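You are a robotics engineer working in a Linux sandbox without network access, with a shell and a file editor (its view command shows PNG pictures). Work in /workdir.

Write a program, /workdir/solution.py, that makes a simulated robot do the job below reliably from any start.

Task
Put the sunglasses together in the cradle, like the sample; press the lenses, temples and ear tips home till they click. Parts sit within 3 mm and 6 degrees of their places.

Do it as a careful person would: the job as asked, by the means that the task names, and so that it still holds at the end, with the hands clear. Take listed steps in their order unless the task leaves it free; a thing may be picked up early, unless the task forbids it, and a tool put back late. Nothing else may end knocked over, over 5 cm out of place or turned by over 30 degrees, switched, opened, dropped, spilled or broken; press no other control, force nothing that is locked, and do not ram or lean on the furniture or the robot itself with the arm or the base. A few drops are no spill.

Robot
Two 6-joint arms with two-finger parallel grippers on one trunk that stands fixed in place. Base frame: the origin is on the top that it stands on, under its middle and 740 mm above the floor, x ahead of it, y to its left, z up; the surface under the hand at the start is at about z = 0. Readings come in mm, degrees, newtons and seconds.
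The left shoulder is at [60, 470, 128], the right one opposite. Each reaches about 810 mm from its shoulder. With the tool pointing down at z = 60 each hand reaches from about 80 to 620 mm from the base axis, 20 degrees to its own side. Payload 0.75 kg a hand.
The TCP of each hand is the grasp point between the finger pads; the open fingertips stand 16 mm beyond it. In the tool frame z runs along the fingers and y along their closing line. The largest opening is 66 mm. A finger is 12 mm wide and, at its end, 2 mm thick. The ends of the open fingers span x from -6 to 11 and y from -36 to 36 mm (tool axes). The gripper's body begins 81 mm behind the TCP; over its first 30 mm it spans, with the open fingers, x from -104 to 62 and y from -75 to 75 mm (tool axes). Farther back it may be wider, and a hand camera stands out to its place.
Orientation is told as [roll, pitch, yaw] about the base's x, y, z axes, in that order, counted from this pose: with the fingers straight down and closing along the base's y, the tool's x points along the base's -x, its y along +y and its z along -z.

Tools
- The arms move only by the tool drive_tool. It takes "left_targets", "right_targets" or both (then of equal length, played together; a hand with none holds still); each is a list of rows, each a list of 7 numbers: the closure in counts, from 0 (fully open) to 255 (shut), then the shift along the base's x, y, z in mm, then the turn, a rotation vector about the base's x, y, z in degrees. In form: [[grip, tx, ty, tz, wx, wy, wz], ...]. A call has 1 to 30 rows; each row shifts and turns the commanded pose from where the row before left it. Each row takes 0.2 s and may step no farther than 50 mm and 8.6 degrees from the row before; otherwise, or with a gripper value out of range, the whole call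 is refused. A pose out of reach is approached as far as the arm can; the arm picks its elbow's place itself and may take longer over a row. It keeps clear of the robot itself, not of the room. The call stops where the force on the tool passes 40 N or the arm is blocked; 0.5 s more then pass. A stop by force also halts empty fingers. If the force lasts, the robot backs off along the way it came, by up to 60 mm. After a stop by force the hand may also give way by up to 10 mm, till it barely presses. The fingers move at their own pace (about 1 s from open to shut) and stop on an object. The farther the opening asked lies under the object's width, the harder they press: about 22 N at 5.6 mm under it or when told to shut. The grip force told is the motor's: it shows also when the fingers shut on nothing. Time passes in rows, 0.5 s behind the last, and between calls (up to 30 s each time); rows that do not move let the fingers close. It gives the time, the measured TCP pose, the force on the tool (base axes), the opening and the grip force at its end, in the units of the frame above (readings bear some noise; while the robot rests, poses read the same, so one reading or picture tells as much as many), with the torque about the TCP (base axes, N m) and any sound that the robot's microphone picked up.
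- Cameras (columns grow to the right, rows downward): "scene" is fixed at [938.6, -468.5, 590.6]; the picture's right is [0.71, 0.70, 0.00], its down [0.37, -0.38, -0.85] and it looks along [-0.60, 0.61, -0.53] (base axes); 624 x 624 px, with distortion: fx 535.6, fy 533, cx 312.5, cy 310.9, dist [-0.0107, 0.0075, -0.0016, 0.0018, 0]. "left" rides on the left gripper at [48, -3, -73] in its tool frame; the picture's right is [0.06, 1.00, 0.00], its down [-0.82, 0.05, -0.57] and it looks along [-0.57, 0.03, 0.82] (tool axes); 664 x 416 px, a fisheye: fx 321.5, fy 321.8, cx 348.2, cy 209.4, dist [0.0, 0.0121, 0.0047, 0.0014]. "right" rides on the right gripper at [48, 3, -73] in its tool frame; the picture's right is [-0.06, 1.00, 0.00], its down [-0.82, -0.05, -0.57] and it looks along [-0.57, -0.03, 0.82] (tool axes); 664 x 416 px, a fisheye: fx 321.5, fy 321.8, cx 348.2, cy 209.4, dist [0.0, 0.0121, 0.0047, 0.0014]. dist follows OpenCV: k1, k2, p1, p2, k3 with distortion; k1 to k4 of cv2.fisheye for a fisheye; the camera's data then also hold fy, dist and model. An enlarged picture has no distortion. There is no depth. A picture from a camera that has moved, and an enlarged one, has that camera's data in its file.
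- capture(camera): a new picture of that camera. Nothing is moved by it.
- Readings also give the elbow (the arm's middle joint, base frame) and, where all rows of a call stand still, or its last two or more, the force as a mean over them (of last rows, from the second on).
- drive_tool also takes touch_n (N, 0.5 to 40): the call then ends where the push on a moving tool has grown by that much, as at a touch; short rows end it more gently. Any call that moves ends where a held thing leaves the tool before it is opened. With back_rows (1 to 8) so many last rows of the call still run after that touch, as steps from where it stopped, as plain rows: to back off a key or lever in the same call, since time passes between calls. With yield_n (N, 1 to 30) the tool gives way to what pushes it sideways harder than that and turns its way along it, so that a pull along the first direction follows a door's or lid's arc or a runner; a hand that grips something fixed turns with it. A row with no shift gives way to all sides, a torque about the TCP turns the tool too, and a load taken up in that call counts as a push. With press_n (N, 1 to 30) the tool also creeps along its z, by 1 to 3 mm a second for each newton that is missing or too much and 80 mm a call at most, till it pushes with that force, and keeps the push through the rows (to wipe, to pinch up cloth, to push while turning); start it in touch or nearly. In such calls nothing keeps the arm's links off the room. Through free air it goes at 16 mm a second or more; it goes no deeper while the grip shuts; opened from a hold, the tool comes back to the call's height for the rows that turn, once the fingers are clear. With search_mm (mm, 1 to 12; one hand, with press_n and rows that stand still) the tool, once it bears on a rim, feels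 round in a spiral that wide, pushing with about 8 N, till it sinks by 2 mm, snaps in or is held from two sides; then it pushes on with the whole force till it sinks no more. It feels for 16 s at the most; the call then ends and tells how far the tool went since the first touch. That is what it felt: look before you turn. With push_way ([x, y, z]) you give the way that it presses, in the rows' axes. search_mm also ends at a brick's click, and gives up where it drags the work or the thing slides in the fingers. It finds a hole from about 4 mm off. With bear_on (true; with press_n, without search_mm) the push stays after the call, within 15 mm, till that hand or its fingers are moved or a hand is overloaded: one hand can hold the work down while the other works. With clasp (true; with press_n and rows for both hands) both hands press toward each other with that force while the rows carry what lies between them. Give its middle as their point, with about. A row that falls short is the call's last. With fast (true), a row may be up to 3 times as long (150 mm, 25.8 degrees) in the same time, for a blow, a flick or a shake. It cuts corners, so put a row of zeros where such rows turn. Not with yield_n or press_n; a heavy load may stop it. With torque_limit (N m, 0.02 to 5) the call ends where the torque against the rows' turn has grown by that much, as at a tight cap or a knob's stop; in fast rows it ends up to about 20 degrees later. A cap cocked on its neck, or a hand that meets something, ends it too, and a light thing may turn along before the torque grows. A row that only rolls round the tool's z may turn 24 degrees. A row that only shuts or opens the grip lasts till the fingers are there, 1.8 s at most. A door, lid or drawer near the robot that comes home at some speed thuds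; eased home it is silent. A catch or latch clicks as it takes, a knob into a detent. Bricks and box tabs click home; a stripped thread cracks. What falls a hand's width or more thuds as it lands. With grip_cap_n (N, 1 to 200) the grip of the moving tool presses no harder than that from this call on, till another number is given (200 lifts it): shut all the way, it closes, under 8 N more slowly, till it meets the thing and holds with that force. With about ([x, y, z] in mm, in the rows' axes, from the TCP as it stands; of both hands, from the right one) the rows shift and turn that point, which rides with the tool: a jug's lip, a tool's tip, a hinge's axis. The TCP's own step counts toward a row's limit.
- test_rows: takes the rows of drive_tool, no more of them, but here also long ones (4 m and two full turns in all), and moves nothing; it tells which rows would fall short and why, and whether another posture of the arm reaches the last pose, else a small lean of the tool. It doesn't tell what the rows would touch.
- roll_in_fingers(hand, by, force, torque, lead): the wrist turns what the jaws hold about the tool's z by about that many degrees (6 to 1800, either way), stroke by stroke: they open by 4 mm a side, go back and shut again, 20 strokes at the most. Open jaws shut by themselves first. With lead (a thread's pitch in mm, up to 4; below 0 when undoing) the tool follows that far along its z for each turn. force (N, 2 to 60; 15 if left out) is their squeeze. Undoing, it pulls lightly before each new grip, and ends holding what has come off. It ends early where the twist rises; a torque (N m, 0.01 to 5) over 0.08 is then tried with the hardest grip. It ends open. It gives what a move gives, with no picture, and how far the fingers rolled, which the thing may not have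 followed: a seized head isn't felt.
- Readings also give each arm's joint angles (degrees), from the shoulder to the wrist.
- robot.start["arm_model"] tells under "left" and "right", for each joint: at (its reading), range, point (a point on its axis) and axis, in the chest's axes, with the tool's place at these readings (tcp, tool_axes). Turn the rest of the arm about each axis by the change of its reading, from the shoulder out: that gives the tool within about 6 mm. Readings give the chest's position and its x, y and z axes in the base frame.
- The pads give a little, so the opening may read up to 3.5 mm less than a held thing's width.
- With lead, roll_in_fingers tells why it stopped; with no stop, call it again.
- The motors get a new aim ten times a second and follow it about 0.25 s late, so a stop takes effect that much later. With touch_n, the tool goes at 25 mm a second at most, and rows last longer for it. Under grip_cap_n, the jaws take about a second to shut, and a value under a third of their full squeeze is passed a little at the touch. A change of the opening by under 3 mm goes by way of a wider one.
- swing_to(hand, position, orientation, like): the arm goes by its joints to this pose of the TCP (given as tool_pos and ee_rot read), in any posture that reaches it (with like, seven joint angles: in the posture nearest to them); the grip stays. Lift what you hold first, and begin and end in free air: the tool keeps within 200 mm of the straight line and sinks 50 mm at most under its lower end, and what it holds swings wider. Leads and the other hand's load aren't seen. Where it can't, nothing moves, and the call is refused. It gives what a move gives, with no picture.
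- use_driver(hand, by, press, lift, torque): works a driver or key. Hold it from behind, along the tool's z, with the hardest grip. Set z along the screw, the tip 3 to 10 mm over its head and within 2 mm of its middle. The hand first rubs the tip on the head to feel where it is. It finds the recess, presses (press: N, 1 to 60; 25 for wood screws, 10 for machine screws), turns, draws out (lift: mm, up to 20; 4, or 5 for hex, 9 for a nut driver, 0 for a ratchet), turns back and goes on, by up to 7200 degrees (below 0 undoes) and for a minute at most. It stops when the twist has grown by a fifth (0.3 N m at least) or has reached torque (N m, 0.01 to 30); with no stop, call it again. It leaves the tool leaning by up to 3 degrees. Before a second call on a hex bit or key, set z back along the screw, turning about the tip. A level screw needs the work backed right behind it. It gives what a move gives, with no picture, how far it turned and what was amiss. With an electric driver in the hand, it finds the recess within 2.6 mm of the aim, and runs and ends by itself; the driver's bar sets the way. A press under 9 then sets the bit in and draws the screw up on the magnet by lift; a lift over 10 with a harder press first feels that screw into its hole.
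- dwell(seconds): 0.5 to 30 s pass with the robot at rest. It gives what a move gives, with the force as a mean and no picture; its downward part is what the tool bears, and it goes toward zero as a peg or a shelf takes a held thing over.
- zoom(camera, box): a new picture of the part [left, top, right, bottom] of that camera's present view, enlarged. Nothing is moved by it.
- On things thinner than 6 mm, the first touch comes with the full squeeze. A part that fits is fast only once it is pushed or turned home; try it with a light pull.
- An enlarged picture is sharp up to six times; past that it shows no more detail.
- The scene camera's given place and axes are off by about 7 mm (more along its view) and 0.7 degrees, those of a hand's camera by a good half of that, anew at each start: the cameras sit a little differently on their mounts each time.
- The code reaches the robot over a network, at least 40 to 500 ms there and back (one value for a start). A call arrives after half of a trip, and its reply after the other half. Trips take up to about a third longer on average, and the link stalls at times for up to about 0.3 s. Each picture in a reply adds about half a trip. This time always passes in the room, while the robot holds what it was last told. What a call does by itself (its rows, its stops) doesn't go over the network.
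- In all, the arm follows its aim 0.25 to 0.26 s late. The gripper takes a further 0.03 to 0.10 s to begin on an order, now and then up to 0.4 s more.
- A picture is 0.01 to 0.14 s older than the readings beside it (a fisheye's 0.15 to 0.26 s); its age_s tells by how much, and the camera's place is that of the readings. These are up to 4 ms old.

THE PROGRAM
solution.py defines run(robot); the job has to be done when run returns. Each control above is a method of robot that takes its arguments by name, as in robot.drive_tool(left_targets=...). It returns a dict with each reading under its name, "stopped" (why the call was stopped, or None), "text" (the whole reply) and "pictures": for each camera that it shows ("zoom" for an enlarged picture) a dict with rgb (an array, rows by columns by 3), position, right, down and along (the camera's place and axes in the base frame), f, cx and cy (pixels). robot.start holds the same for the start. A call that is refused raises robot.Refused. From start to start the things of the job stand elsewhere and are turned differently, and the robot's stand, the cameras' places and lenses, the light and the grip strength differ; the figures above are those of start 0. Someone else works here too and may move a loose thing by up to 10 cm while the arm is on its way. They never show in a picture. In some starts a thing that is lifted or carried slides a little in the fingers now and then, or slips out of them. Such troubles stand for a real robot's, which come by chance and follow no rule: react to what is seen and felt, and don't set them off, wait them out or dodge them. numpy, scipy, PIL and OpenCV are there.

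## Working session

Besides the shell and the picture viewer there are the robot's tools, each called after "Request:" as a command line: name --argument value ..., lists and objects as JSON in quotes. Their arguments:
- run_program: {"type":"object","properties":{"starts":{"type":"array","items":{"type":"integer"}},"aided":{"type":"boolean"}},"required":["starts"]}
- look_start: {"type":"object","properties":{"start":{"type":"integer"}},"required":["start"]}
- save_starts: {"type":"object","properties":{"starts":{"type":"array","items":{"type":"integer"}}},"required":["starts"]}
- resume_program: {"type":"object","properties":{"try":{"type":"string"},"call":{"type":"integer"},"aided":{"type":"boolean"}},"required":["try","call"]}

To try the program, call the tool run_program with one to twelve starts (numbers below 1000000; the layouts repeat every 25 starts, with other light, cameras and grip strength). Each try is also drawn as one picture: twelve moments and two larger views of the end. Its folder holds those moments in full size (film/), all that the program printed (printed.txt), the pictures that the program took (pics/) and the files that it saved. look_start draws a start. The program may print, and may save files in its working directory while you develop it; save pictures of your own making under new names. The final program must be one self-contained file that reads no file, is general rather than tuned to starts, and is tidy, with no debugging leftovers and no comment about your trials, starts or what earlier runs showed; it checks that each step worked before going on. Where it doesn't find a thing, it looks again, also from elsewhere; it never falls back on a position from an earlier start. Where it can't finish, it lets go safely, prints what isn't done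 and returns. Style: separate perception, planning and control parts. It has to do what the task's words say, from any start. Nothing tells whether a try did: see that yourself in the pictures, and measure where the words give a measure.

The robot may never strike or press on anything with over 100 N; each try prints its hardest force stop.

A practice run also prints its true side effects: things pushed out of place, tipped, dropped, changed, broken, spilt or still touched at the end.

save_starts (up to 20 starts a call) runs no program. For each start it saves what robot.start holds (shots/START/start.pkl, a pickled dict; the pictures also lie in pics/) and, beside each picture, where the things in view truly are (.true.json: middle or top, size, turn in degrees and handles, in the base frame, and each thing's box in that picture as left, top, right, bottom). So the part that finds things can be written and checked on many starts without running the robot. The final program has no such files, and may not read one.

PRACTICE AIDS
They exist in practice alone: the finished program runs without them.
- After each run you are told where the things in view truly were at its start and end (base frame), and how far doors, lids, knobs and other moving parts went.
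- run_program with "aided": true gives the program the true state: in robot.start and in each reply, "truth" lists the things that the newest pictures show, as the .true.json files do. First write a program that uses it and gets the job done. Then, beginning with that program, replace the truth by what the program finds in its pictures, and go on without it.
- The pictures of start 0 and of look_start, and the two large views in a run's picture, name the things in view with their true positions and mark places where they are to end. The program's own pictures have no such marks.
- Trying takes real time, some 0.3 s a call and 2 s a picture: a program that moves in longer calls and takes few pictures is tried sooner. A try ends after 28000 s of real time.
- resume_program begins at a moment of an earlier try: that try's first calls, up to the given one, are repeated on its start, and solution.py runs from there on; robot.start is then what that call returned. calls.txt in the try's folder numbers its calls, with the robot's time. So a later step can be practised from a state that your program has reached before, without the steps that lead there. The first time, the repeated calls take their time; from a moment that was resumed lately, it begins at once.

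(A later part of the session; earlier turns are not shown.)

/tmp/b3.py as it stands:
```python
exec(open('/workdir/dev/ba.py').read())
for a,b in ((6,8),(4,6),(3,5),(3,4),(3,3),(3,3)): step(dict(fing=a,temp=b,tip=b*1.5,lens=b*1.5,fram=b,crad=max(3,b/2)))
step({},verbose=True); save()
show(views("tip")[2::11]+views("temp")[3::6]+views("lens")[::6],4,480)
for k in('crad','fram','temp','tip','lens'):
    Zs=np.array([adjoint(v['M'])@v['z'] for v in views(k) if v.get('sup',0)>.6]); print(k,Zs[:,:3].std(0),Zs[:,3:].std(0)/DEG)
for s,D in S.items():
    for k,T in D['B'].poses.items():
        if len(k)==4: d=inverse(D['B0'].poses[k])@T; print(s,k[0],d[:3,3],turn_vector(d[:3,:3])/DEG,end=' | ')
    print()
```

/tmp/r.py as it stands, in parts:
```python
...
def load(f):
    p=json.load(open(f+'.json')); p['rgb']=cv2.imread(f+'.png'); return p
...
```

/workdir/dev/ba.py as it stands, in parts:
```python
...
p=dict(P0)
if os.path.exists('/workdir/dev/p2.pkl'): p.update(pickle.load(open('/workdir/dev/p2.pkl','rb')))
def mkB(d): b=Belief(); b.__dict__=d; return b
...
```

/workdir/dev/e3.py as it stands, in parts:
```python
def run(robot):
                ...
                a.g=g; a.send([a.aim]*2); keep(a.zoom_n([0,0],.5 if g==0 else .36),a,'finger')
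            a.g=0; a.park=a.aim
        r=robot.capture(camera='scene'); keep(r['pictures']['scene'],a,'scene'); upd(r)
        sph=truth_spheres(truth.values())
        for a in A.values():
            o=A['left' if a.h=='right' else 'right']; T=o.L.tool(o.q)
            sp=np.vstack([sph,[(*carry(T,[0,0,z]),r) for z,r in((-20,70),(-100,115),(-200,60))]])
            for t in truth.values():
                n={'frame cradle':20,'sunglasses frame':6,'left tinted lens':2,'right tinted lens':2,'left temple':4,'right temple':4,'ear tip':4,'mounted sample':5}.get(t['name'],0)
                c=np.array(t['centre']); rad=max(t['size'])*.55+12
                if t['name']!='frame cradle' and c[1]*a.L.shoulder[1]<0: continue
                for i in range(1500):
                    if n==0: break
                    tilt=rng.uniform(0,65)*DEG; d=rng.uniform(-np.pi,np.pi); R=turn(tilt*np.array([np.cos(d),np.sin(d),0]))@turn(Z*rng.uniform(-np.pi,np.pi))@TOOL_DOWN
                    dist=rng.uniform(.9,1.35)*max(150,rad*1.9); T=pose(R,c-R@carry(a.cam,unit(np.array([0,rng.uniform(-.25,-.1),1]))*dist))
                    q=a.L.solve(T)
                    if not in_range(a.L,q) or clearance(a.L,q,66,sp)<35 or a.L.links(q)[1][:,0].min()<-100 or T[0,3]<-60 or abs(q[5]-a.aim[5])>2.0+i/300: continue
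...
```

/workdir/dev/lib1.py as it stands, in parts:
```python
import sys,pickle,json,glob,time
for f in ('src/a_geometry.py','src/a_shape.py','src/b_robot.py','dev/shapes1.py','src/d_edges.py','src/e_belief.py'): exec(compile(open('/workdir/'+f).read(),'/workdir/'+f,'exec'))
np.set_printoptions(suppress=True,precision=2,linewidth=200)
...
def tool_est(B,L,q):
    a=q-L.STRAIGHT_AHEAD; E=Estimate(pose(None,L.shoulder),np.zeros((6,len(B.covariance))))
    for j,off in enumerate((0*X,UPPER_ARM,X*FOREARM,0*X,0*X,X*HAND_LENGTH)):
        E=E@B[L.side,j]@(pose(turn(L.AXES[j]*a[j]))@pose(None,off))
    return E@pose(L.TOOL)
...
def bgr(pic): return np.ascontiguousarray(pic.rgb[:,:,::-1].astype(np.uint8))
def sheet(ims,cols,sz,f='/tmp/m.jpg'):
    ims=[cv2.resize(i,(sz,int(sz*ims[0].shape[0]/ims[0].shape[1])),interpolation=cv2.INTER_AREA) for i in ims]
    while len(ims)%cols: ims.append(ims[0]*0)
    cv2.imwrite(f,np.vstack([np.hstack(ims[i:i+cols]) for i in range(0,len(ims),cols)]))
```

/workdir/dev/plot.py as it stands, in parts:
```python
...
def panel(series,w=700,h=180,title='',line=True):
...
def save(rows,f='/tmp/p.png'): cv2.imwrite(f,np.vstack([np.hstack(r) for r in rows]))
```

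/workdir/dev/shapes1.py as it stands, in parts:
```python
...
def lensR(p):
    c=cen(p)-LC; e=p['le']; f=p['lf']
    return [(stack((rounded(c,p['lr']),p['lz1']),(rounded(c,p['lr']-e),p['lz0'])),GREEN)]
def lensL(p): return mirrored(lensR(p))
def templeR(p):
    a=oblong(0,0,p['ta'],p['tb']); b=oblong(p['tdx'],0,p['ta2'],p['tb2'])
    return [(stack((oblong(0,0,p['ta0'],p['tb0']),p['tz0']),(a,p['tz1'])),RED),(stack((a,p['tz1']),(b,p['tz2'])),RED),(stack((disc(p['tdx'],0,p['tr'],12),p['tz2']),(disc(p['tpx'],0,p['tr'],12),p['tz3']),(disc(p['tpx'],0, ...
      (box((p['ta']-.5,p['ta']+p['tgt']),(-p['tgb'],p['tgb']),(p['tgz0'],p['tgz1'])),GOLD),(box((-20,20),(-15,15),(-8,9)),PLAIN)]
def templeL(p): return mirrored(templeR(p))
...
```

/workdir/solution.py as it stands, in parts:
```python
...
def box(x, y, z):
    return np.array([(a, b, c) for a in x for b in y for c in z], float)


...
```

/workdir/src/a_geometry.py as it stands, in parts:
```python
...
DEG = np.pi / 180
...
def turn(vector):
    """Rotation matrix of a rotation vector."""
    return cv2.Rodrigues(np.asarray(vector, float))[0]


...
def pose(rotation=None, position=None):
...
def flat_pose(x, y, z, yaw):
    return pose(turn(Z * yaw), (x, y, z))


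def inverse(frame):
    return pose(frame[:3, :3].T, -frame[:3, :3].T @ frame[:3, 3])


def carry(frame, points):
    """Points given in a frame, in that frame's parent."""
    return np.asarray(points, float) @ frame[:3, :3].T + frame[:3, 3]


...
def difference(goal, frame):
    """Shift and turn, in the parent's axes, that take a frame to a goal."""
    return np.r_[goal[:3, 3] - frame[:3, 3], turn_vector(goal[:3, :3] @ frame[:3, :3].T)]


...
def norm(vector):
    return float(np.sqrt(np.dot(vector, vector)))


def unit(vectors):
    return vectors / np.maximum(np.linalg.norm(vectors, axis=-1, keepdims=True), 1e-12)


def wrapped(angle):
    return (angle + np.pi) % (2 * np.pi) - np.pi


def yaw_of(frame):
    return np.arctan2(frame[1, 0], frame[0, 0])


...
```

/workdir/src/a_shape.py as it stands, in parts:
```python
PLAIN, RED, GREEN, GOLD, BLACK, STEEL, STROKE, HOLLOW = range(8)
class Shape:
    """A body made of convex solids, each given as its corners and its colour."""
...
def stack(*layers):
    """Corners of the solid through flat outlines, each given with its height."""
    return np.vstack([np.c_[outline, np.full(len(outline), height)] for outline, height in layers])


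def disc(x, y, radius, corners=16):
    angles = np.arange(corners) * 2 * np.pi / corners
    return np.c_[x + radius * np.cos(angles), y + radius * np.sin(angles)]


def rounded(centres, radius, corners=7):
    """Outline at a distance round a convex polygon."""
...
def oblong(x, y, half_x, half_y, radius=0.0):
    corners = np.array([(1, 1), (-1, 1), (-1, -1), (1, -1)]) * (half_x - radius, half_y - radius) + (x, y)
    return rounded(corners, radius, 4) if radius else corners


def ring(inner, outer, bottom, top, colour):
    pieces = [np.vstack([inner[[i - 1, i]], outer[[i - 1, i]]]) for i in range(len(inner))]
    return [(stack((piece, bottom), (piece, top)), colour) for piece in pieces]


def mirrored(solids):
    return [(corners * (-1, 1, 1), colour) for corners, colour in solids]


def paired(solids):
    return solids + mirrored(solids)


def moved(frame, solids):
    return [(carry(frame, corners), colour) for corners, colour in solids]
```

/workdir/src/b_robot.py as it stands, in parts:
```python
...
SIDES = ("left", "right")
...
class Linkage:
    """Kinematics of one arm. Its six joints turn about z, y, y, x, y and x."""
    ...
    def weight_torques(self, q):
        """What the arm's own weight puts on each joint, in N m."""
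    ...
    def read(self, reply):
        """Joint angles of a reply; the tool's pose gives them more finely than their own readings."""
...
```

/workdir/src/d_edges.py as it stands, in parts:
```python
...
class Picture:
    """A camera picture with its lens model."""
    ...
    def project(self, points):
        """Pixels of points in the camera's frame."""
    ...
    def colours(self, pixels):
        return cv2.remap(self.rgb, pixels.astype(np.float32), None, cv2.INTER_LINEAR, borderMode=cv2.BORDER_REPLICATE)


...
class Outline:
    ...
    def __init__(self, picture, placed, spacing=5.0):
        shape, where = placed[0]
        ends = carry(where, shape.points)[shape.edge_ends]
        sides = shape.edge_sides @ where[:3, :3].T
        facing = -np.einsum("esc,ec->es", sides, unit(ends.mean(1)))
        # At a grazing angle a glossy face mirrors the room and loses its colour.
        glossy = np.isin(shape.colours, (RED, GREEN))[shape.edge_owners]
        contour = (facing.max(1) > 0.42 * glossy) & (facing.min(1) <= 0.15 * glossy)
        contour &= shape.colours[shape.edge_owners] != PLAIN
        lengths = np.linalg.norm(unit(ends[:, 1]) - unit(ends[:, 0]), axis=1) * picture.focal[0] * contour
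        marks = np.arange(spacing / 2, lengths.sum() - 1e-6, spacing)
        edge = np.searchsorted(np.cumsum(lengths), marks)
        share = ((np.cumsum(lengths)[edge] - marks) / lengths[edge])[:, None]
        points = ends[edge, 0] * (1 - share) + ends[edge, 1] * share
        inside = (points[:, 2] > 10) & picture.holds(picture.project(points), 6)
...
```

View /tmp/m.jpg

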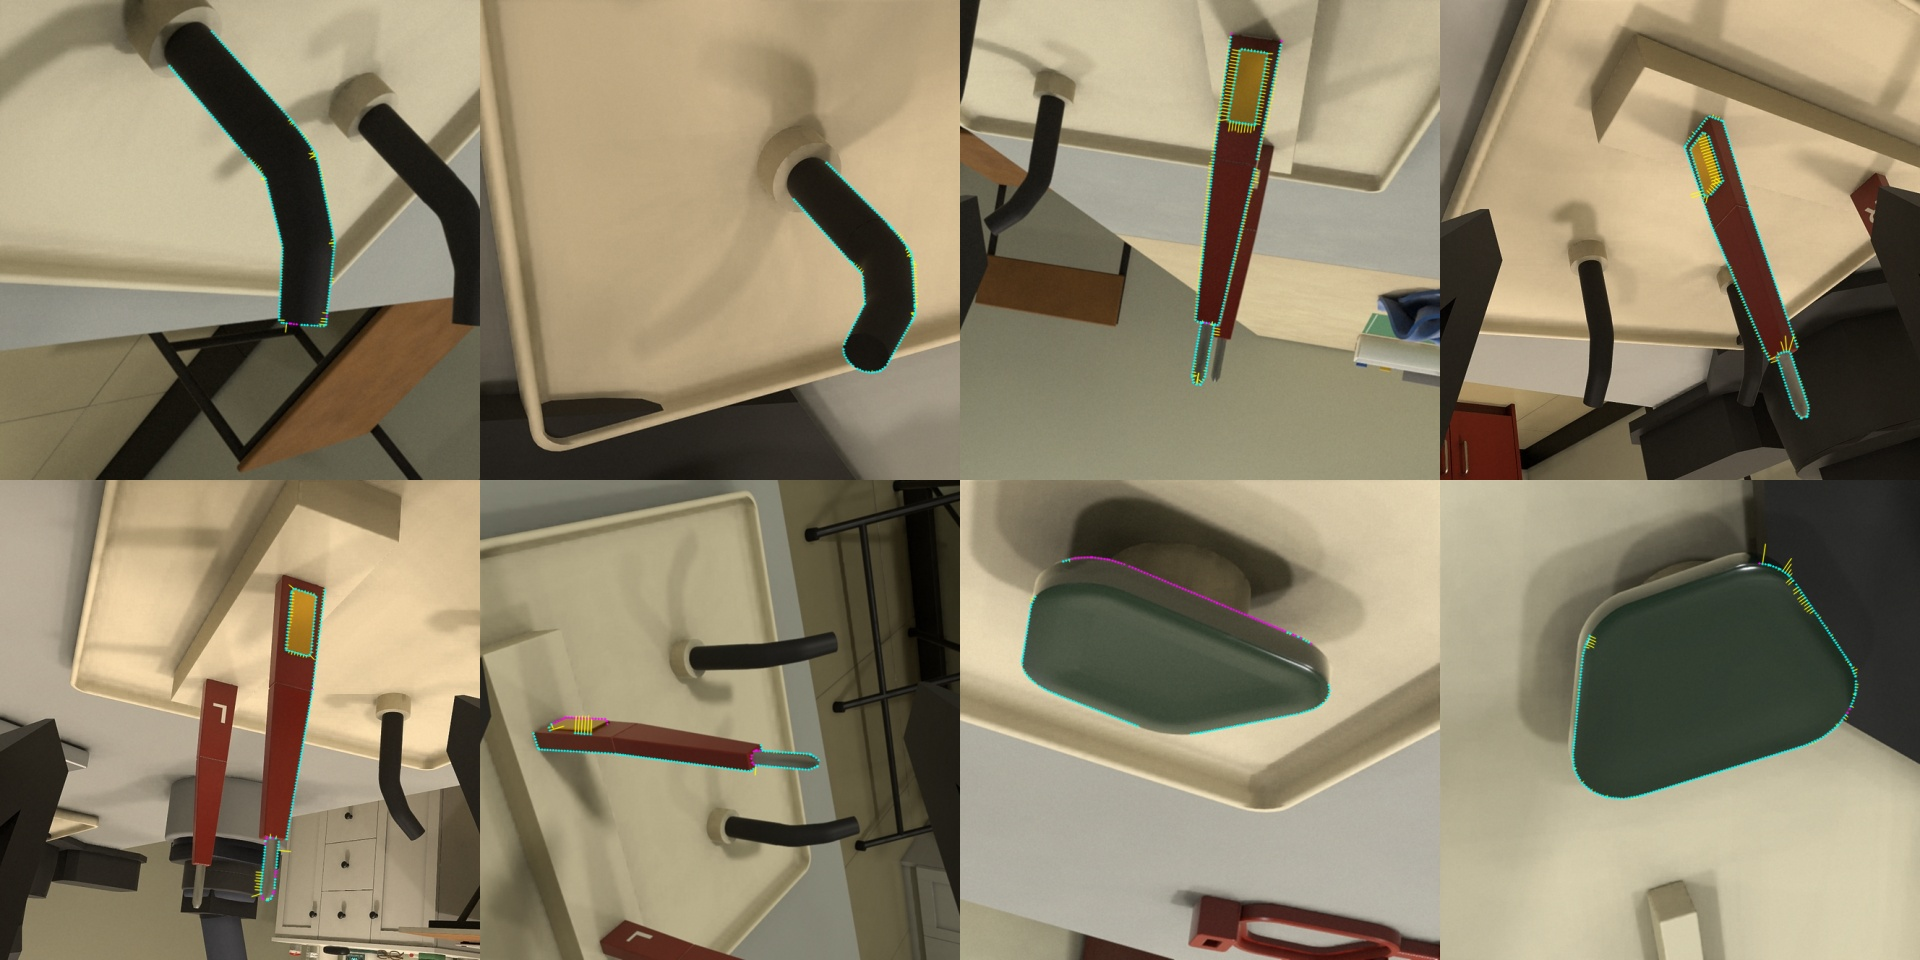

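```bash
cd /workdir && python3 - <<'E'
import pickle
s=open('dev/shapes1.py').read()
s=s.replace("(p['ta']-.5,p['ta']+p['tgt'])","(p['ta']+p['tgt']-.02,p['ta']+p['tgt'])")
s=s.replace("(rounded(c,p['lr']-e),p['lz0'])),GREEN)]","(rounded(c,p['lr']),p['lz1']-.02)),GREEN)]")
s=s.replace("(-8,9)","(-8,6.5)")
open('dev/shapes1.py','w').write(s)
s=open('src/d_edges.py').read()
s=s.replace("glossy = np.isin(shape.colours, (RED, GREEN))[shape.edge_owners]","glossy = shape.colours[shape.edge_owners] == RED")
open('src/d_edges.py','w').write(s)
p=pickle.load(open('dev/p2.pkl','rb'))
p.update(tgt=.7)
pickle.dump(p,open('dev/p2.pkl','wb'))
E
python3 /tmp/b3.py | tail -16 | head -2
cat > /tmp/s1.py <<'E'
exec(open('/workdir/dev/lib1.py').read())
for s in (19,6,4):
    L=pickle.load(open(f'/workdir/runs/008_start{s}/log.pkl','rb'))
    for h in SIDES:
        K=Linkage(L['start'],h); R=[]
        for Q,q,r in L['moves'][h]:
            if len(Q)<6 or abs(Q[-1]-Q[-3]).max()>1e-6: continue
            R.append(np.r_[(Q[-1]-q)/DEG,K.weight_torques(q),(Q[-3]-Q[-4])/DEG])
        R=np.array(R); out=[]
        for j in range(6):
            m=abs(R[:,12+j])>.4; A=np.c_[R[m,6+j],np.sign(R[m,12+j]),np.ones(m.sum())]; c=np.linalg.lstsq(A,R[m,j])[0]; out.append(np.r_[c,(R[m,j]-A@c).std()])
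        print(s,h,len(R),' '.join(str(o) for o in out))
print(R[:,6:12].min(0),R[:,6:12].max(0))
E
python3 /tmp/s1.py
```

```text
{'fing': [0.81, 0.1], 'crad': [1.0, 0.1], 'temp': [0.86, 0.15], 'tip': [0.99, 0.23], 'fram': [0.92, 0.17], 'lens': [0.96, 0.1]}
s0x=49.70, s0y=10.56, s1x=19.73, s1y=9.58, s2x=28.96, s2y=-8.50, s3x=45.13, s3y=-6.97, sr=11.73, c0x=49.67, c0y=10.41, c1x=19.74, c1y=9.42, c2x=28.93, c2y=-8.40, c3x=45.10, c3y=-6.85, p0y=-7.19, p1x=33.99, p1y=27.69, p2x=36.99, p2y=-25.39, p3x=78.77, pr=2.95, ph0=-0.28, ph1=3.58, ph2=6.61, pr2=1.23, ro=13.76, ri=10.72, rl=8.16, rz=0.19(±0.2), rh=4.95(±0.2), lh=2.23(±0.2), bx=68.43, ba=6.38, bb=8.36, bh=12.87(±0.2), br=1.79, ha=2.46, hb=4.48, gy=10.26, gb=3.26, gz0=0.51(±0.2), gz1=5.00(±0.2), nx=9.79, ny=0.74, na=0.47, nl=5.10, nt=0.74, nz1=10.33(±0.2), lr=9.85, le=1.20(±2.0), lz1=4.68(±0.2), lz0=0.00(±2.0), lf=1.20(±2.0), ta0=2.87, tb0=6.80, tz0=7.34(±0.2), tgt=1.09, ph=0.00(±2.0), ez0=26.83(±0.2), erh=5.01, ey1=-0.32, fz2=14.25, ta=2.49, tb=5.77, tz1=41.42(±0.2), tz2=84.93, tdx=-2.99, ta2=2.36, tb2=3.20, tr=1.85, tz3=100.06(±0.2), tz4=102.13, tr2=0.92, tpx=-2.99, tgz0=11.16(±0.2), tgz1=31.15(±0.2), tgb=4.06, er0=5.01, er1=4.81, er2=4.46, er3=4.01, ez1=33.72(±0.2), ey2=-7.05, ez2=46.18(±0.2), ey3=-17.03, ez3=55.24(±0.2), ecz=3.00(±2.0), fx0=-1.47, fx1=8.47, fy0=-0.14, fy1=2.86, fz1=16.30, fbx0=-21.85, fbx1=29.41, fby0=5.60, fby1=28.88(±0.4), fox0=-20.00(±8.0), fox1=18.41(±0.2), fy0b=-0.04, fby0b=3.00(±8.0)
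19 left 37 [0.   0.21 0.03 0.1 ] [-0.07  0.64 -0.45  0.23] [-0.42  0.38  1.49  0.41] [-0.43  0.17 -0.03  0.13] [-0.14  0.07  0.14  0.24] [-0.84  0.28 -0.13  0.17]
19 right 28 [0.   0.23 0.12 0.17] [-0.14  0.75  0.14  0.19] [ 0.18  0.51 -1.19  0.31] [-0.47  0.04  0.01  0.22] [-1.05  0.02 -0.03  0.32] [-4.66  0.33  0.16  0.22]
6 left 27 [0.   0.26 0.01 0.25] [-0.11  0.37  0.02  0.24] [-0.09  0.46 -0.21  0.2 ] [-0.73  0.13 -0.03  0.24] [-0.29  0.13  0.15  0.23] [ 3.83  0.31 -0.07  0.39]
6 right 31 [ 0.    0.36 -0.14  0.21] [-0.08  0.55 -0.27  0.22] [-0.3   0.4   0.8   0.35] [-0.6   0.15  0.11  0.14] [-0.58  0.12  0.07  0.25] [-0.89  0.44 -0.09  0.23]
4 left 32 [0.   0.24 0.   0.11] [-0.03  0.58 -0.75  0.2 ] [-0.12  0.52 -0.16  0.29] [-0.57  0.04  0.06  0.17] [-0.76  0.04  0.23  0.22] [ 3.4   0.4  -0.11  0.25]
4 right 35 [ 0.    0.22 -0.09  0.13] [-0.11  0.55 -0.16  0.18] [ 0.02  0.35 -0.38  0.19] [-0.49  0.21  0.03  0.18] [-0.53 -0.01 -0.12  0.21] [-2.15  0.35 -0.07  0.23]
[ 0.    1.91  3.44 -0.66 -0.56 -0.05] [ 0.   12.06  5.28  0.36  0.4   0.07]
```

```bash
cd /workdir
cat dev/e2.py | head -60; tail -30 runs/007*/printed.txt
```

```text
import pickle
def run(robot):
    h='right';st=robot.start;K=Kin(st,h);C=read(st,h);qc=K.ik(C,K.q0);log=[]
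    def send(Q,tag,**k):
        nonlocal C,qc
        rows=[]
        for q in Q:
            T=K.fk(q)[0]; rows.append([0]+[float(v) for v in np.r_[T[:3,3]-C[:3,3],np.degrees(lg(T[:3,:3]@C[:3,:3].T))].round(5)]); C=T; qc=q.copy()
        r=robot.drive_tool(right_targets=rows,**k)
        log.append((tag,np.array(Q),{k:v for k,v in r.items() if k not in('truth','pictures')}))
    G=pose(rv([0,0,0.9])@rv([0,-0.5,0])@DOWN,[340,-60,120]); q1=K.ik(G,qc)
    send(np.linspace(qc,q1,12)[1:],'go')
    D=np.radians([.3,.8,-.65,.1,.15,.3])
    rng=np.random.default_rng(0)
    def dither(q,A=2.0,n=14,tag='d'):
        send([q+D*A*(1-i/n)*(-1)**i for i in range(n)]+[q],tag)
    dither(q1)
    for i in range(15): send([qc+rng.normal(0,2e-5,6)],'tiny')
    for j in range(6):
        st_=np.zeros(6); st_[j]=np.radians([.04,.08,.08,.04,.04,.05][j])
        for sg,n in((1,16),(-1,32),(1,16)):
            for i in range(n): send([qc+sg*st_],'ramp%d'%j)
    for A,n in((2,14),(3.5,14),(3,28)):
      for i in range(15):
        dither(q1+np.radians(rng.uniform(-.7,.7,6)),A,n,'d%g_%d'%(A,n))
    pickle.dump((st['arm_model'],log),open('log.pkl','wb'))
```

```bash
cd /workdir && cat > /tmp/s2.py <<'E'
exec(open('/workdir/dev/lib1.py').read()); exec(open('/workdir/dev/plot.py').read())
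st=pickle.load(open('/workdir/shots/19/start.pkl','rb')); K=Linkage(st,'right')
am,log=pickle.load(open(glob.glob('/workdir/runs/007*/log.pkl')[0],'rb'))
log=[l for l in log if l[0].startswith(('tiny','ramp'))]
q=np.array([K.read(l[2]) for l in log])/DEG; A=np.array([l[1][-1] for l in log])/DEG*K.signs
print(q[0],A[0],np.diff([l[2]['t'] for l in log]).mean())
P=[panel([q[:,j]-A[0,j],A[:,j]-A[0,j]],w=1500,h=170,title=f'j{j}') for j in range(6)]
save([[p] for p in P])
E
python3 /tmp/s2.py
```

```text
[56.13 12.56 99.88 -1.92 39.74  5.4 ] [56.65 12.52 99.56 -3.82 39.49  7.37] 0.7560301507537688
```

View /tmp/p.png

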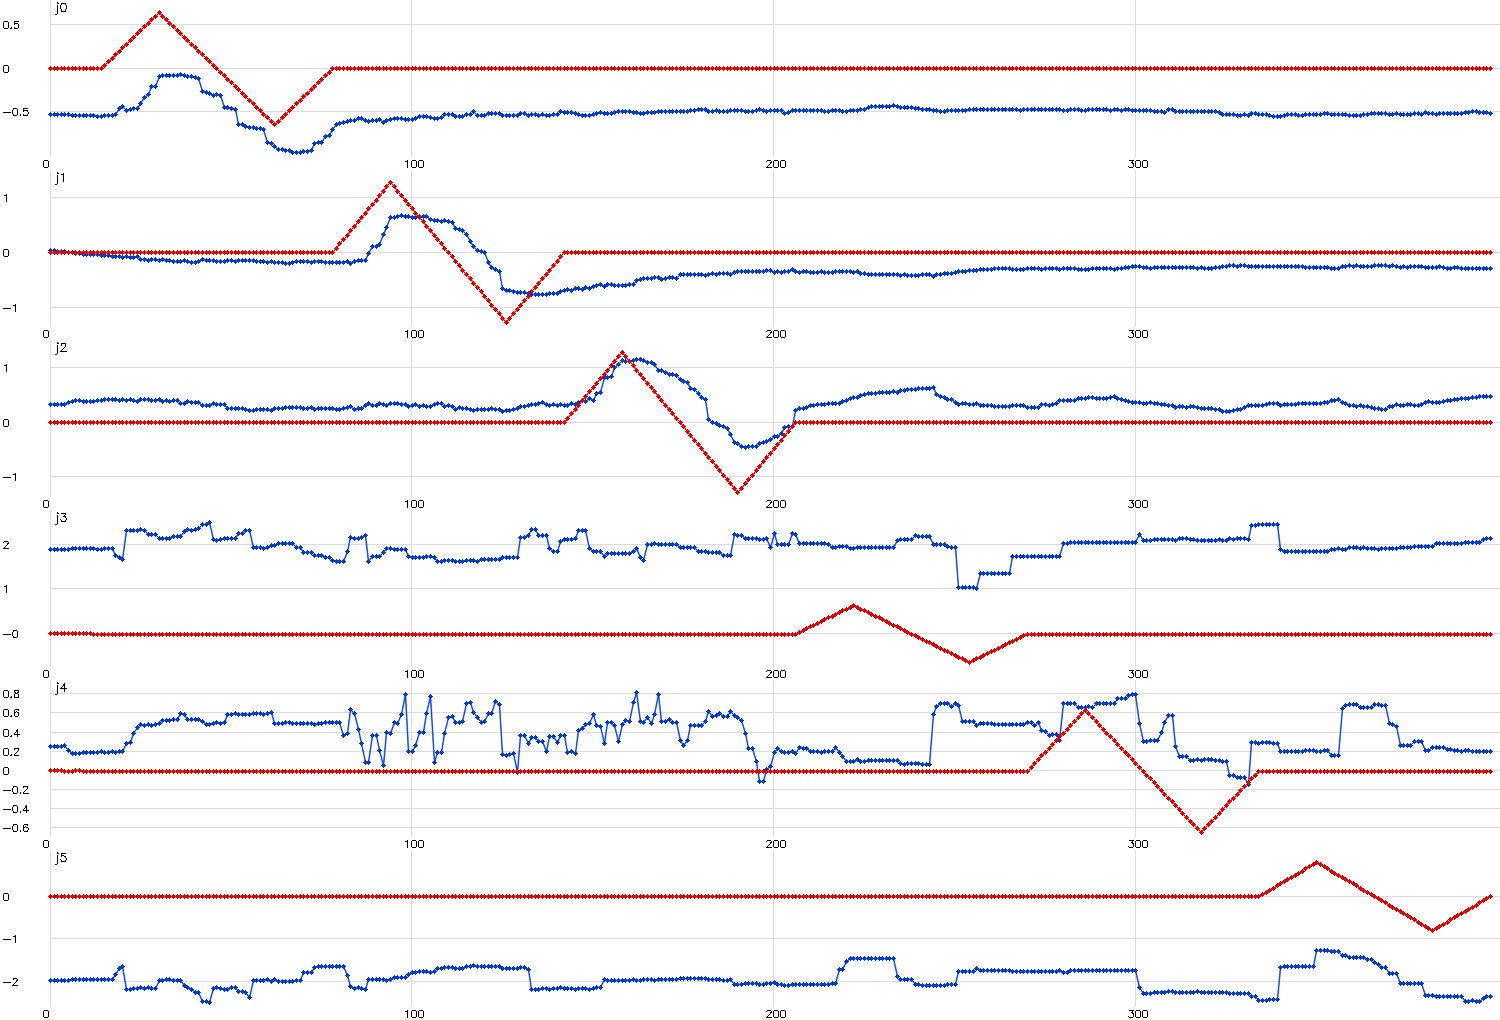

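```bash
cd /workdir && cat > /tmp/t1.py <<'E'
exec(open('/workdir/dev/ba.py').read())
ims=[]
def wire(im,pic,M,sol,col):
    sh=Shape(sol); P=carry(M,sh.points)
    for a,b in sh.edge_ends:
        Q=np.linspace(P[a],P[b],12); Q=Q[Q[:,2]>20]
        if len(Q)>1: cv2.polylines(im,[(pic.project(Q)*8).clip(-1e5,1e5).astype(np.int32)],False,col,1,cv2.LINE_AA,3)
rim=ring(oblong(0,0,97,102),oblong(0,0,100,105),0,10,0)
for s,i,F,sol in [(6,k,flat_pose(135,309,0,-90*DEG),rim+paired([(box((21,29),(18,78),(4,16)),0)])) for k in (34,35,36,37)]+[(19,k,flat_pose(395,265,0,83*DEG),rim+[(box((-62,62),(30,60),(4,18)),0)]) for k in (35,39)]+[(6,k,flat_pose(395,-73,0,-105*DEG),[(box((-90,90),(-45,45),(0,30)),0)]+paired([(box((62,75),(3,19.6),(30,43)),0)])) for k in (-1,-2,-3)]:
    d=pickle.load(open(f'/workdir/runs/008_start{s}/log.pkl','rb'))['pics'][i]; D=S[s]; pic=Picture(d); im=bgr(pic)
    wire(im,pic,inverse((tool_est(D['B'],D['LK'][d['h']],d['q'])@D['B'][d['h'],'camera']).pose)@F,sol,(255,0,0)); ims.append(im)
sheet(ims,3,520)
E
python3 /tmp/t1.py
```

```text
(no output)
```

View /tmp/m.jpg

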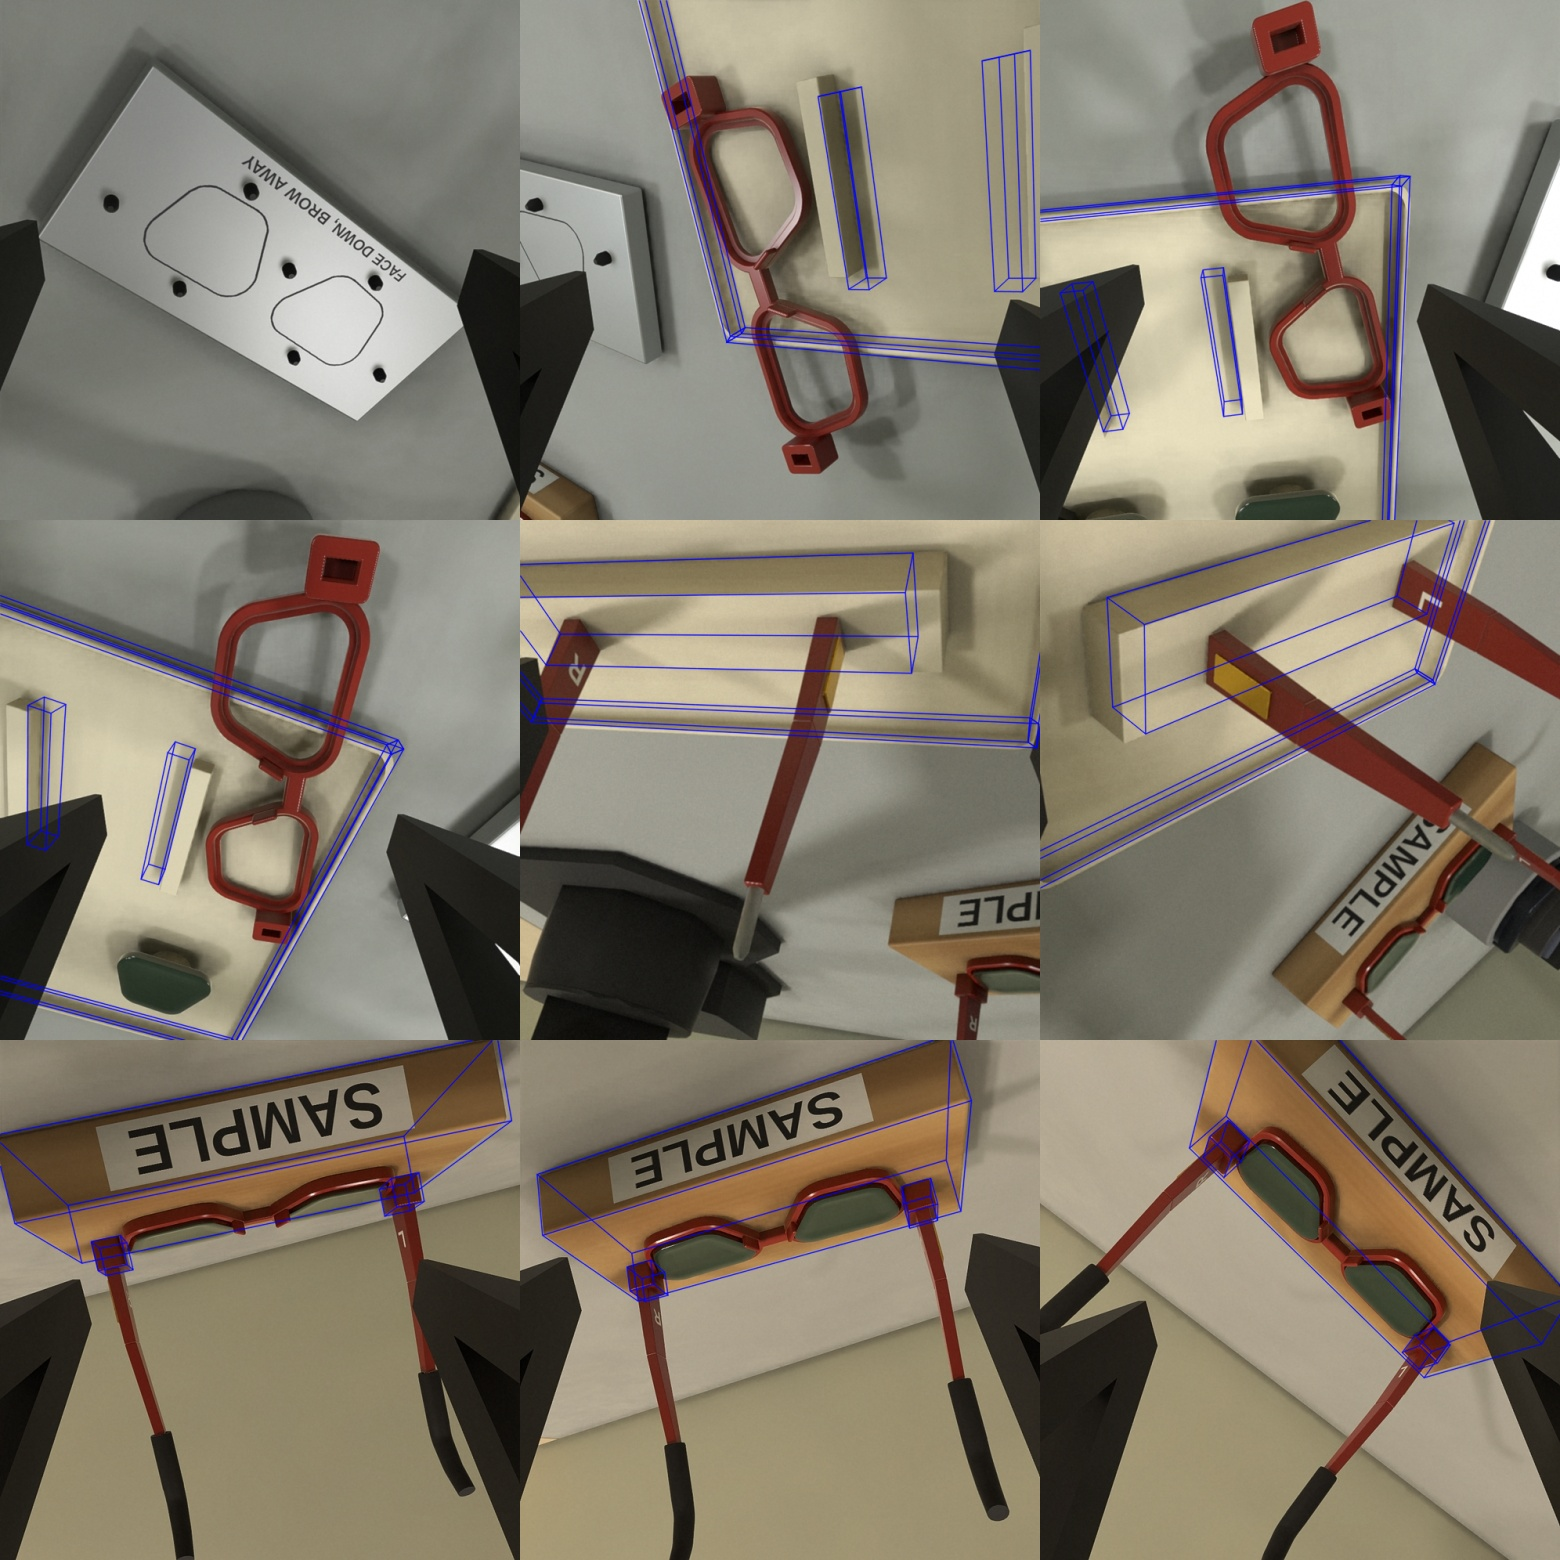

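```bash
cd /workdir && cp src/b_robot.py dev/b_robot_old.py && sed -i 's#src/b_robot.py#dev/b_robot_old.py#' dev/lib1.py && cat > src/b_robot.py <<'E'
# ======================================================================================
# Models: the robot.
# ======================================================================================

SIDES = ("left", "right")
OTHER_SIDE = {"left": "right", "right": "left"}
UPPER_ARM = np.array([59.55, 0.0, 300.0])
FOREARM, HAND_LENGTH = 300.0, 199.7
TOOL_DOWN = np.diag([-1.0, 1.0, -1.0])
FULL_OPENING = 66.0
FINGERTIP, FINGERTIP_HALF_WIDTH = np.array([3.5, 0.0, 16.15]), 5.0
HAND_BODY = Shape([(corners, PLAIN) for corners in (
    box((-26, 26), (-75, 75), (-112, -81)), box((-32, 32), (-38, 38), (-215, -112)),
    box((-104, -26), (-26, 26), (-138, -81)), box((26, 64), (-15, 15), (-100, -66)))])
MAST_BALLS = np.array([(-0.3 * max(z - 70, 0), 0, z, np.interp(z, (55, 110), (55, 26))) for z in range(15, 640, 20)])


@functools.cache
def fingers(opening):
    tip = [(-1.47, -0.14, 16.0), (8.47, -0.04, 16.3), (-1.47, 1.8, 15.8), (8.47, 1.8, 16.1)]
    root = [(-21.85, 5.6, -40), (29.4, 5.6, -40), (-12, 28.5, -40), (18.4, 28.5, -40)]
    wedge, foot = np.array(tip + root), np.vstack([root, box((-26, 26), (5, 33), (-50, -81))])
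    return Shape([((corners + Y * opening / 2) * (1, way, 1), colour)
                  for corners, colour in ((wedge, BLACK), (foot, PLAIN)) for way in (1, -1)])


class Linkage:
    """Kinematics of one arm as its readings tell them. Its six joints turn about z, y, y, x, y and x."""

    AXES = np.array([Z, Y, Y, X, Y, X])
    STRAIGHT_AHEAD = np.array([0, 0, np.pi / 2, 0, 0, 0])
    LINKS = [pose(), pose(None, UPPER_ARM), pose(None, X * FOREARM), pose(), pose(),
             pose(turn(Y * np.pi / 2), X * HAND_LENGTH)]

    def __init__(self, start, side):
        model, used = start["arm_model"][side], [0, 1, 3, 4, 5, 6]
        self.side = side
        self.shoulder = np.array(model["point"][1]) + Z * round(start["chest position"][2])
        self.signs = np.where(self.AXES[:, 1] == 1, 1, np.sign(model["axis"][0][2]))
        self.limits = np.sort(np.array(model["range"])[used] * self.signs[:, None], 1) * DEG

    def steps(self, q):
        """From each joint to the next, and from the last to the tool."""
        return [pose(turn(axis * angle)) @ link for axis, angle, link in zip(self.AXES, q - self.STRAIGHT_AHEAD, self.LINKS)]

    def frames(self, q):
        """The poses of the six joints and of the tool."""
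        return np.array(list(itertools.accumulate(self.steps(q), np.matmul, initial=pose(None, self.shoulder))))

    def tool(self, q):
        return self.frames(q)[6]

    def jacobian(self, q, point=(0, 0, 0)):
        """Shift of a point given in the tool's frame, and the tool's turn, for each joint's radian."""
        frames = self.frames(q)
        spin = np.einsum("jab,jb->ja", frames[:6, :3, :3], self.AXES)
        return np.vstack([np.cross(spin, carry(frames[6], point) - frames[:6, :3, 3]).T, spin.T])

    def solve(self, tool, near=None):
        """Joint angles for a tool pose, elbow up; None if it is too far."""
        reach = tool[:3, 3] - tool[:3, 2] * HAND_LENGTH - self.shoulder
        span, upper = norm(reach), norm(UPPER_ARM)
        if not 50 < span < upper + FOREARM:
            return None
        lean = np.arctan2(np.hypot(reach[0], reach[1]), reach[2])
        waist = np.arctan2(reach[1], reach[0])
        lift = lean - np.arccos((span ** 2 + upper ** 2 - FOREARM ** 2) / (2 * span * upper))
        lift -= np.arctan2(UPPER_ARM[0], UPPER_ARM[2])
        slope = lean + np.arccos((span ** 2 + FOREARM ** 2 - upper ** 2) / (2 * span * FOREARM))
        wrist = (turn(Z * waist) @ turn(Y * (slope - np.pi / 2))).T @ tool[:3, :3] @ self.LINKS[5][:3, :3].T
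        q = np.array([waist, lift, slope - lift, np.arctan2(wrist[1, 0], -wrist[2, 0]),
                      np.arccos(np.clip(wrist[0, 0], -1, 1)), np.arctan2(wrist[0, 1], wrist[0, 2])])
        return q if near is None else near + wrapped(q - near)

    def read(self, reply):
        """Joint angles of a reply; the tool's pose gives them more finely than their own readings."""
        rotation = Rotation.from_euler("xyz", reply[self.side + "_ee_rot"], degrees=True).as_matrix()
        tool = pose(rotation @ TOOL_DOWN, reply[self.side + "_tool_pos"])
        q = np.delete(reply[self.side + "_joint angles"], 2) * DEG * self.signs
        weights = np.r_[np.full(3, 1 / 0.06), np.full(9, 1 / (0.04 * DEG))]
        system = np.vstack([self.jacobian(q), np.eye(6)]) * weights[:, None]
        return q + np.linalg.lstsq(system, np.r_[difference(tool, self.tool(q)), np.zeros(6)] * weights)[0]


E
sed -i '1i import functools\nimport itertools\nfrom dataclasses import dataclass\n' src/a_geometry.py
cat > src/c_things.py <<'E'
# ======================================================================================
# Models: the things of the job. In each, x runs to the glasses' right, y to the brow and z up.
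# ======================================================================================

RIM_CORNERS = np.array([(49.67, 10.41), (19.74, 9.42), (28.93, -8.40), (45.10, -6.85)])
LENS_MIDDLE, LENS_THICKNESS = np.array([35.0, 1.0, 2.1]), 4.8
SOCKET, SOCKET_DEPTH = np.array([68.43, 11.26, 12.9]), 7.3
PIN_FOOT, PIN_LENGTH = np.array([-3.0, 0.0, 84.95]), 17.2
CRADLE_HEIGHT, SAMPLE_HEIGHT = 14.0, 30.0


def patch(outline, height, colour):
    return stack((outline, height - 0.02), (outline, height)), colour


def cradle_solids():
    def peg(x, y):
        return stack((disc(x, y, 2.95), 0), (disc(x, y, 2.95), 3.9), (disc(x, y, 1.23), 6.9)), BLACK

    printed = rounded(np.array([(49.7, 10.56), (19.73, 9.58), (28.96, -8.5), (45.13, -6.97)]), 11.73)
    halves = paired([peg(33.99, 27.69), peg(36.99, -25.39), peg(78.77, 11.3), patch(printed, 0.3, STROKE)])
    return halves + [peg(0, -7.19), (box((-95, 95), (-42, 42), (-CRADLE_HEIGHT, -0.3)), PLAIN)]


def frame_solids():
    outer, wall, ledge = (rounded(RIM_CORNERS, radius) for radius in (13.76, 10.7, 8.16))
    block = oblong(*SOCKET[:2], 6.38, 8.36, 1.8)
    nose_pad = carry(flat_pose(9.8, 0.74, 0, 0.47), box((-0.8, 0.8), (-5, 5), (4, 10.3)))
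    half = ring(wall, outer, 0.2, 5, RED) + ring(ledge, wall, 0.2, LENS_MIDDLE[2], RED)
    half += [(stack((block, 0.2), (block, SOCKET[2] - 0.02)), RED), (nose_pad, RED),
             patch(oblong(*SOCKET[:2], 2.46, 4.48), SOCKET[2], HOLLOW)]
    return paired(half) + [(box((-7.5, 7.5), (7, 13.5), (0.5, 5)), RED)]


def lens_solids():
    edge = rounded(RIM_CORNERS - LENS_MIDDLE[:2], 9.85)
    return [patch(edge, LENS_THICKNESS, GREEN), patch(edge, 0.02, GREEN),
            (stack((edge, 0.02), (edge, LENS_THICKNESS - 0.02)), PLAIN)]


def temple_solids():
    knee, x = (oblong(0, 0, 2.49, 5.77), 41.4), PIN_FOOT[0]
    return [(box((-2, 2), (-4, 4), (0, SOCKET_DEPTH)), RED),
            (stack((oblong(0, 0, 2.87, 6.8), SOCKET_DEPTH), knee), RED),
            (stack(knee, (oblong(x, 0, 2.36, 3.2), PIN_FOOT[2])), RED),
            (box((3.56, 3.58), (-4.06, 4.06), (11.16, 31.15)), GOLD),
            (stack((disc(0, 0, 1.85), 0), (disc(0, 0, 1.85), 15.1), (disc(0, 0, 0.92), PIN_LENGTH)) + PIN_FOOT, STEEL)]


def ear_tip_solids():
    path = np.array([(0, 0), (0, 26.8), (-0.32, 33.7), (-7.05, 46.2), (-17.03, 55.25)])
    runs = unit(np.diff(path, axis=0))
    headings = np.arctan2(*(np.vstack([runs[0], runs]) + np.vstack([runs, runs[-1]])).T)
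    rings = [carry(pose(turn(-X * heading), (0, *spot)), stack((disc(0, 0, radius), 0)))
             for spot, heading, radius in zip(path, headings, (5.01, 5.01, 4.81, 4.46, 4.01))]
    return [(np.vstack(pair), BLACK) for pair in zip(rings, rings[1:])]


def tray_solids():
    return ring(oblong(0, 0, 96, 101), oblong(0, 0, 100, 105), 0, 13, PLAIN) + [(box((-96, 96), (-101, 101), (0, 3.5)), PLAIN)]


@dataclass
class Grip:
    """A way to hold a part: the tool's pose in the part, the part's width there, and how much it is disliked."""
    tool: np.ndarray
    width: float
    cost: float


def pinches(spot, headings, leans, width, cost=0.0):
    """Grips with the fingertips' lowest corner at a spot; the tool leans about its closing line."""
    grips = []
    for heading, lean in itertools.product(headings, np.unique(np.r_[leans, np.negative(leans)])):
        rotation = turn(Z * heading * DEG) @ turn(Y * lean * DEG) @ TOOL_DOWN
        position = spot + Z * FINGERTIP_HALF_WIDTH * abs(np.sin(lean * DEG)) - rotation @ FINGERTIP
        grips.append(Grip(pose(rotation, position), width, cost + (lean / max(leans)) ** 2))
    return grips


@dataclass
class Part:
    """A part goes down onto its base; it meets it with its nose, depth above its seat."""
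    shape: Shape
    base: str
    seat: np.ndarray
    nose: np.ndarray
    depth: float
    grips: list


def list_parts():
    blocks = [grip for way in (-1, 1) for grip in pinches((69.5 * way, SOCKET[1], 4), (0, 180), (0, 15, 30, 45), 16.7)]
    parts = {"frame": Part(Shape(frame_solids()), "cradle", pose(), np.zeros(3), 6.9, blocks)}
    for kind in ("lens", "temple", "ear tip"):
        for side, way in zip(SIDES, (-1, 1)):
            if kind == "lens":
                solids, base, seat, depth = lens_solids(), "frame", LENS_MIDDLE, 2.9
                grips = pinches((1.0 * way, 0.1, 2.0), 3.6 * way + np.array([0, 180]), (0, 8, 16, 24), 37.2)
            elif kind == "temple":
                solids, base, seat, depth = temple_solids(), "frame", SOCKET - Z * SOCKET_DEPTH, SOCKET_DEPTH
                leans = (0, 15, 30, 45, 60)
                grips = pinches(Z * 18, (90, 270), leans, 5.5) + pinches(Z * 18, (0, 180), leans, 13, 1.0)
            else:
                solids, base, seat, depth = ear_tip_solids(), side + " temple", PIN_FOOT, PIN_LENGTH
                grips = pinches(Z * 10, range(0, 360, 15), (0, 15, 30, 45, 60, 75), 10)
            shape = Shape(solids if way > 0 else mirrored(solids))
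            parts[f"{side} {kind}"] = Part(shape, base, pose(None, seat * (way, 1, 1)), np.zeros(3), depth, grips)
    return parts


def sample_solids():
    places, solids = {"cradle": pose()}, [(box((-90, 90), (-45, 45), (-SAMPLE_HEIGHT, -0.3)), PLAIN)]
    for name, part in PARTS.items():
        places[name] = places[part.base] @ part.seat
        solids += moved(places[name], part.shape.solids)
    return solids


PARTS = list_parts()
SHAPES = {name: part.shape for name, part in PARTS.items()} | {
    "cradle": Shape(cradle_solids()),
    "sample": Shape(sample_solids()),
    "lens tray": Shape(tray_solids() + paired([(box((30, 38), (13, 73), (3.5, 16)), PLAIN),
                                               (stack((disc(44, -44, 12), 3.5), (disc(44, -44, 12), 15.5)), PLAIN)])),
    "temple tray": Shape(tray_solids() + [(box((-70, 70), (30, 60), (3.5, 18)), PLAIN)]
                         + paired([(stack((disc(40, -41, 8), 3.5), (disc(40, -41, 8), 11.7)), PLAIN),
                                   (stack((disc(40, -41, 1.8), 11.7), (disc(40, -41, 1.8), 28)), PLAIN)]))}
TRAY_PLACES = {
    "lens tray": {"left lens": (44.3, -44.3, 16), "right lens": (-44.3, -44.3, 16)},
    "temple tray": {"left temple": (-40, 44.8, 11), "right temple": (40, 44.8, 11),
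                    "left ear tip": (-40, -41, 12), "right ear tip": (40, -41, 12)}}


E
cat > /tmp/t2.py <<'E'
exec(open('/workdir/dev/ba.py').read())
for s,D in S.items():
    P={k:T for k,T in D['B'].poses.items() if len(k)==4}
    g=lambda n:[T for k,T in P.items() if k[0].startswith(n)]
    a,b=g('templeL')[0],g('templeR')[0]; d=b[:3,3]-a[:3,3]; F=flat_pose(*((a+b)[:2,3]/2),0,np.arctan2(d[1],d[0]))
    print([np.r_[(inverse(F)@T)[:2,3],yaw_of(inverse(F)@T)/DEG] for T in g('temple')+g('tip')])
    a,b=g('lensR')[0],g('lensL')[0]; d=b[:3,3]-a[:3,3]; F=flat_pose(*((a+b)[:2,3]/2),0,np.arctan2(d[1],d[0]))
    print([np.r_[(inverse(F)@T)[:2,3],yaw_of(inverse(F)@T)/DEG] for T in g('lens')])
import json
for s in range(25):
    T={}
    for f in glob.glob(f'/workdir/shots/{s}/pics/*.true.json')+glob.glob(f'/workdir/shots/{s}/*.true.json'):
        j=json.load(open(f)); j=j if isinstance(j,list) else j.get('things')
        for t in j:
            if 'size' in t: T[(t['name'],*t['centre'])]=t
    print(s,len(T),[k[0] for k in T if k[0] not in('frame cradle','sunglasses frame','left tinted lens','right tinted lens','left temple','right temple','ear tip','job tray','mounted sample')],end='; ')
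    pickle.dump(list(T.values()),open(f'/workdir/shots/{s}/truth.pkl','wb'))
E
python3 /tmp/t2.py
```

```text
[array([-39.97,  -0.  ,  -0.57]), array([39.97, -0.  ,  0.01]), array([-39.92, -85.08,   0.07]), array([ 39.99, -85.14,   0.02])]
[array([44.2,  0. ,  0.1]), array([-44.2 ,   0.  ,   0.07])]
[array([-39.93,   0.  ,  -0.42]), array([39.93,  0.  , -0.21]), array([-40.08, -85.3 ,  -0.1 ]), array([ 39.84, -85.54,  -0.12])]
[array([43.85,  0.  , -0.08]), array([-43.85,   0.  ,  -0.07])]
[array([-40.02,   0.  ,   0.27]), array([40.02,  0.  , -0.1 ]), array([-39.91, -85.54,   0.05]), array([ 39.99, -84.79,  -0.01])]
[array([44.12, -0.  ,  0.19]), array([-44.12,   0.  ,   0.08])]
0 11 []; 1 10 []; 2 10 []; 3 11 []; 4 11 []; 5 11 []; 6 11 []; 7 11 []; 8 11 []; 9 11 []; 10 11 []; 11 11 []; 12 11 []; 13 11 []; 14 11 []; 15 11 []; 16 11 []; 17 11 []; 18 10 []; 19 11 []; 20 10 []; 21 11 []; 22 10 []; 23 10 []; 24 10 []; 
```

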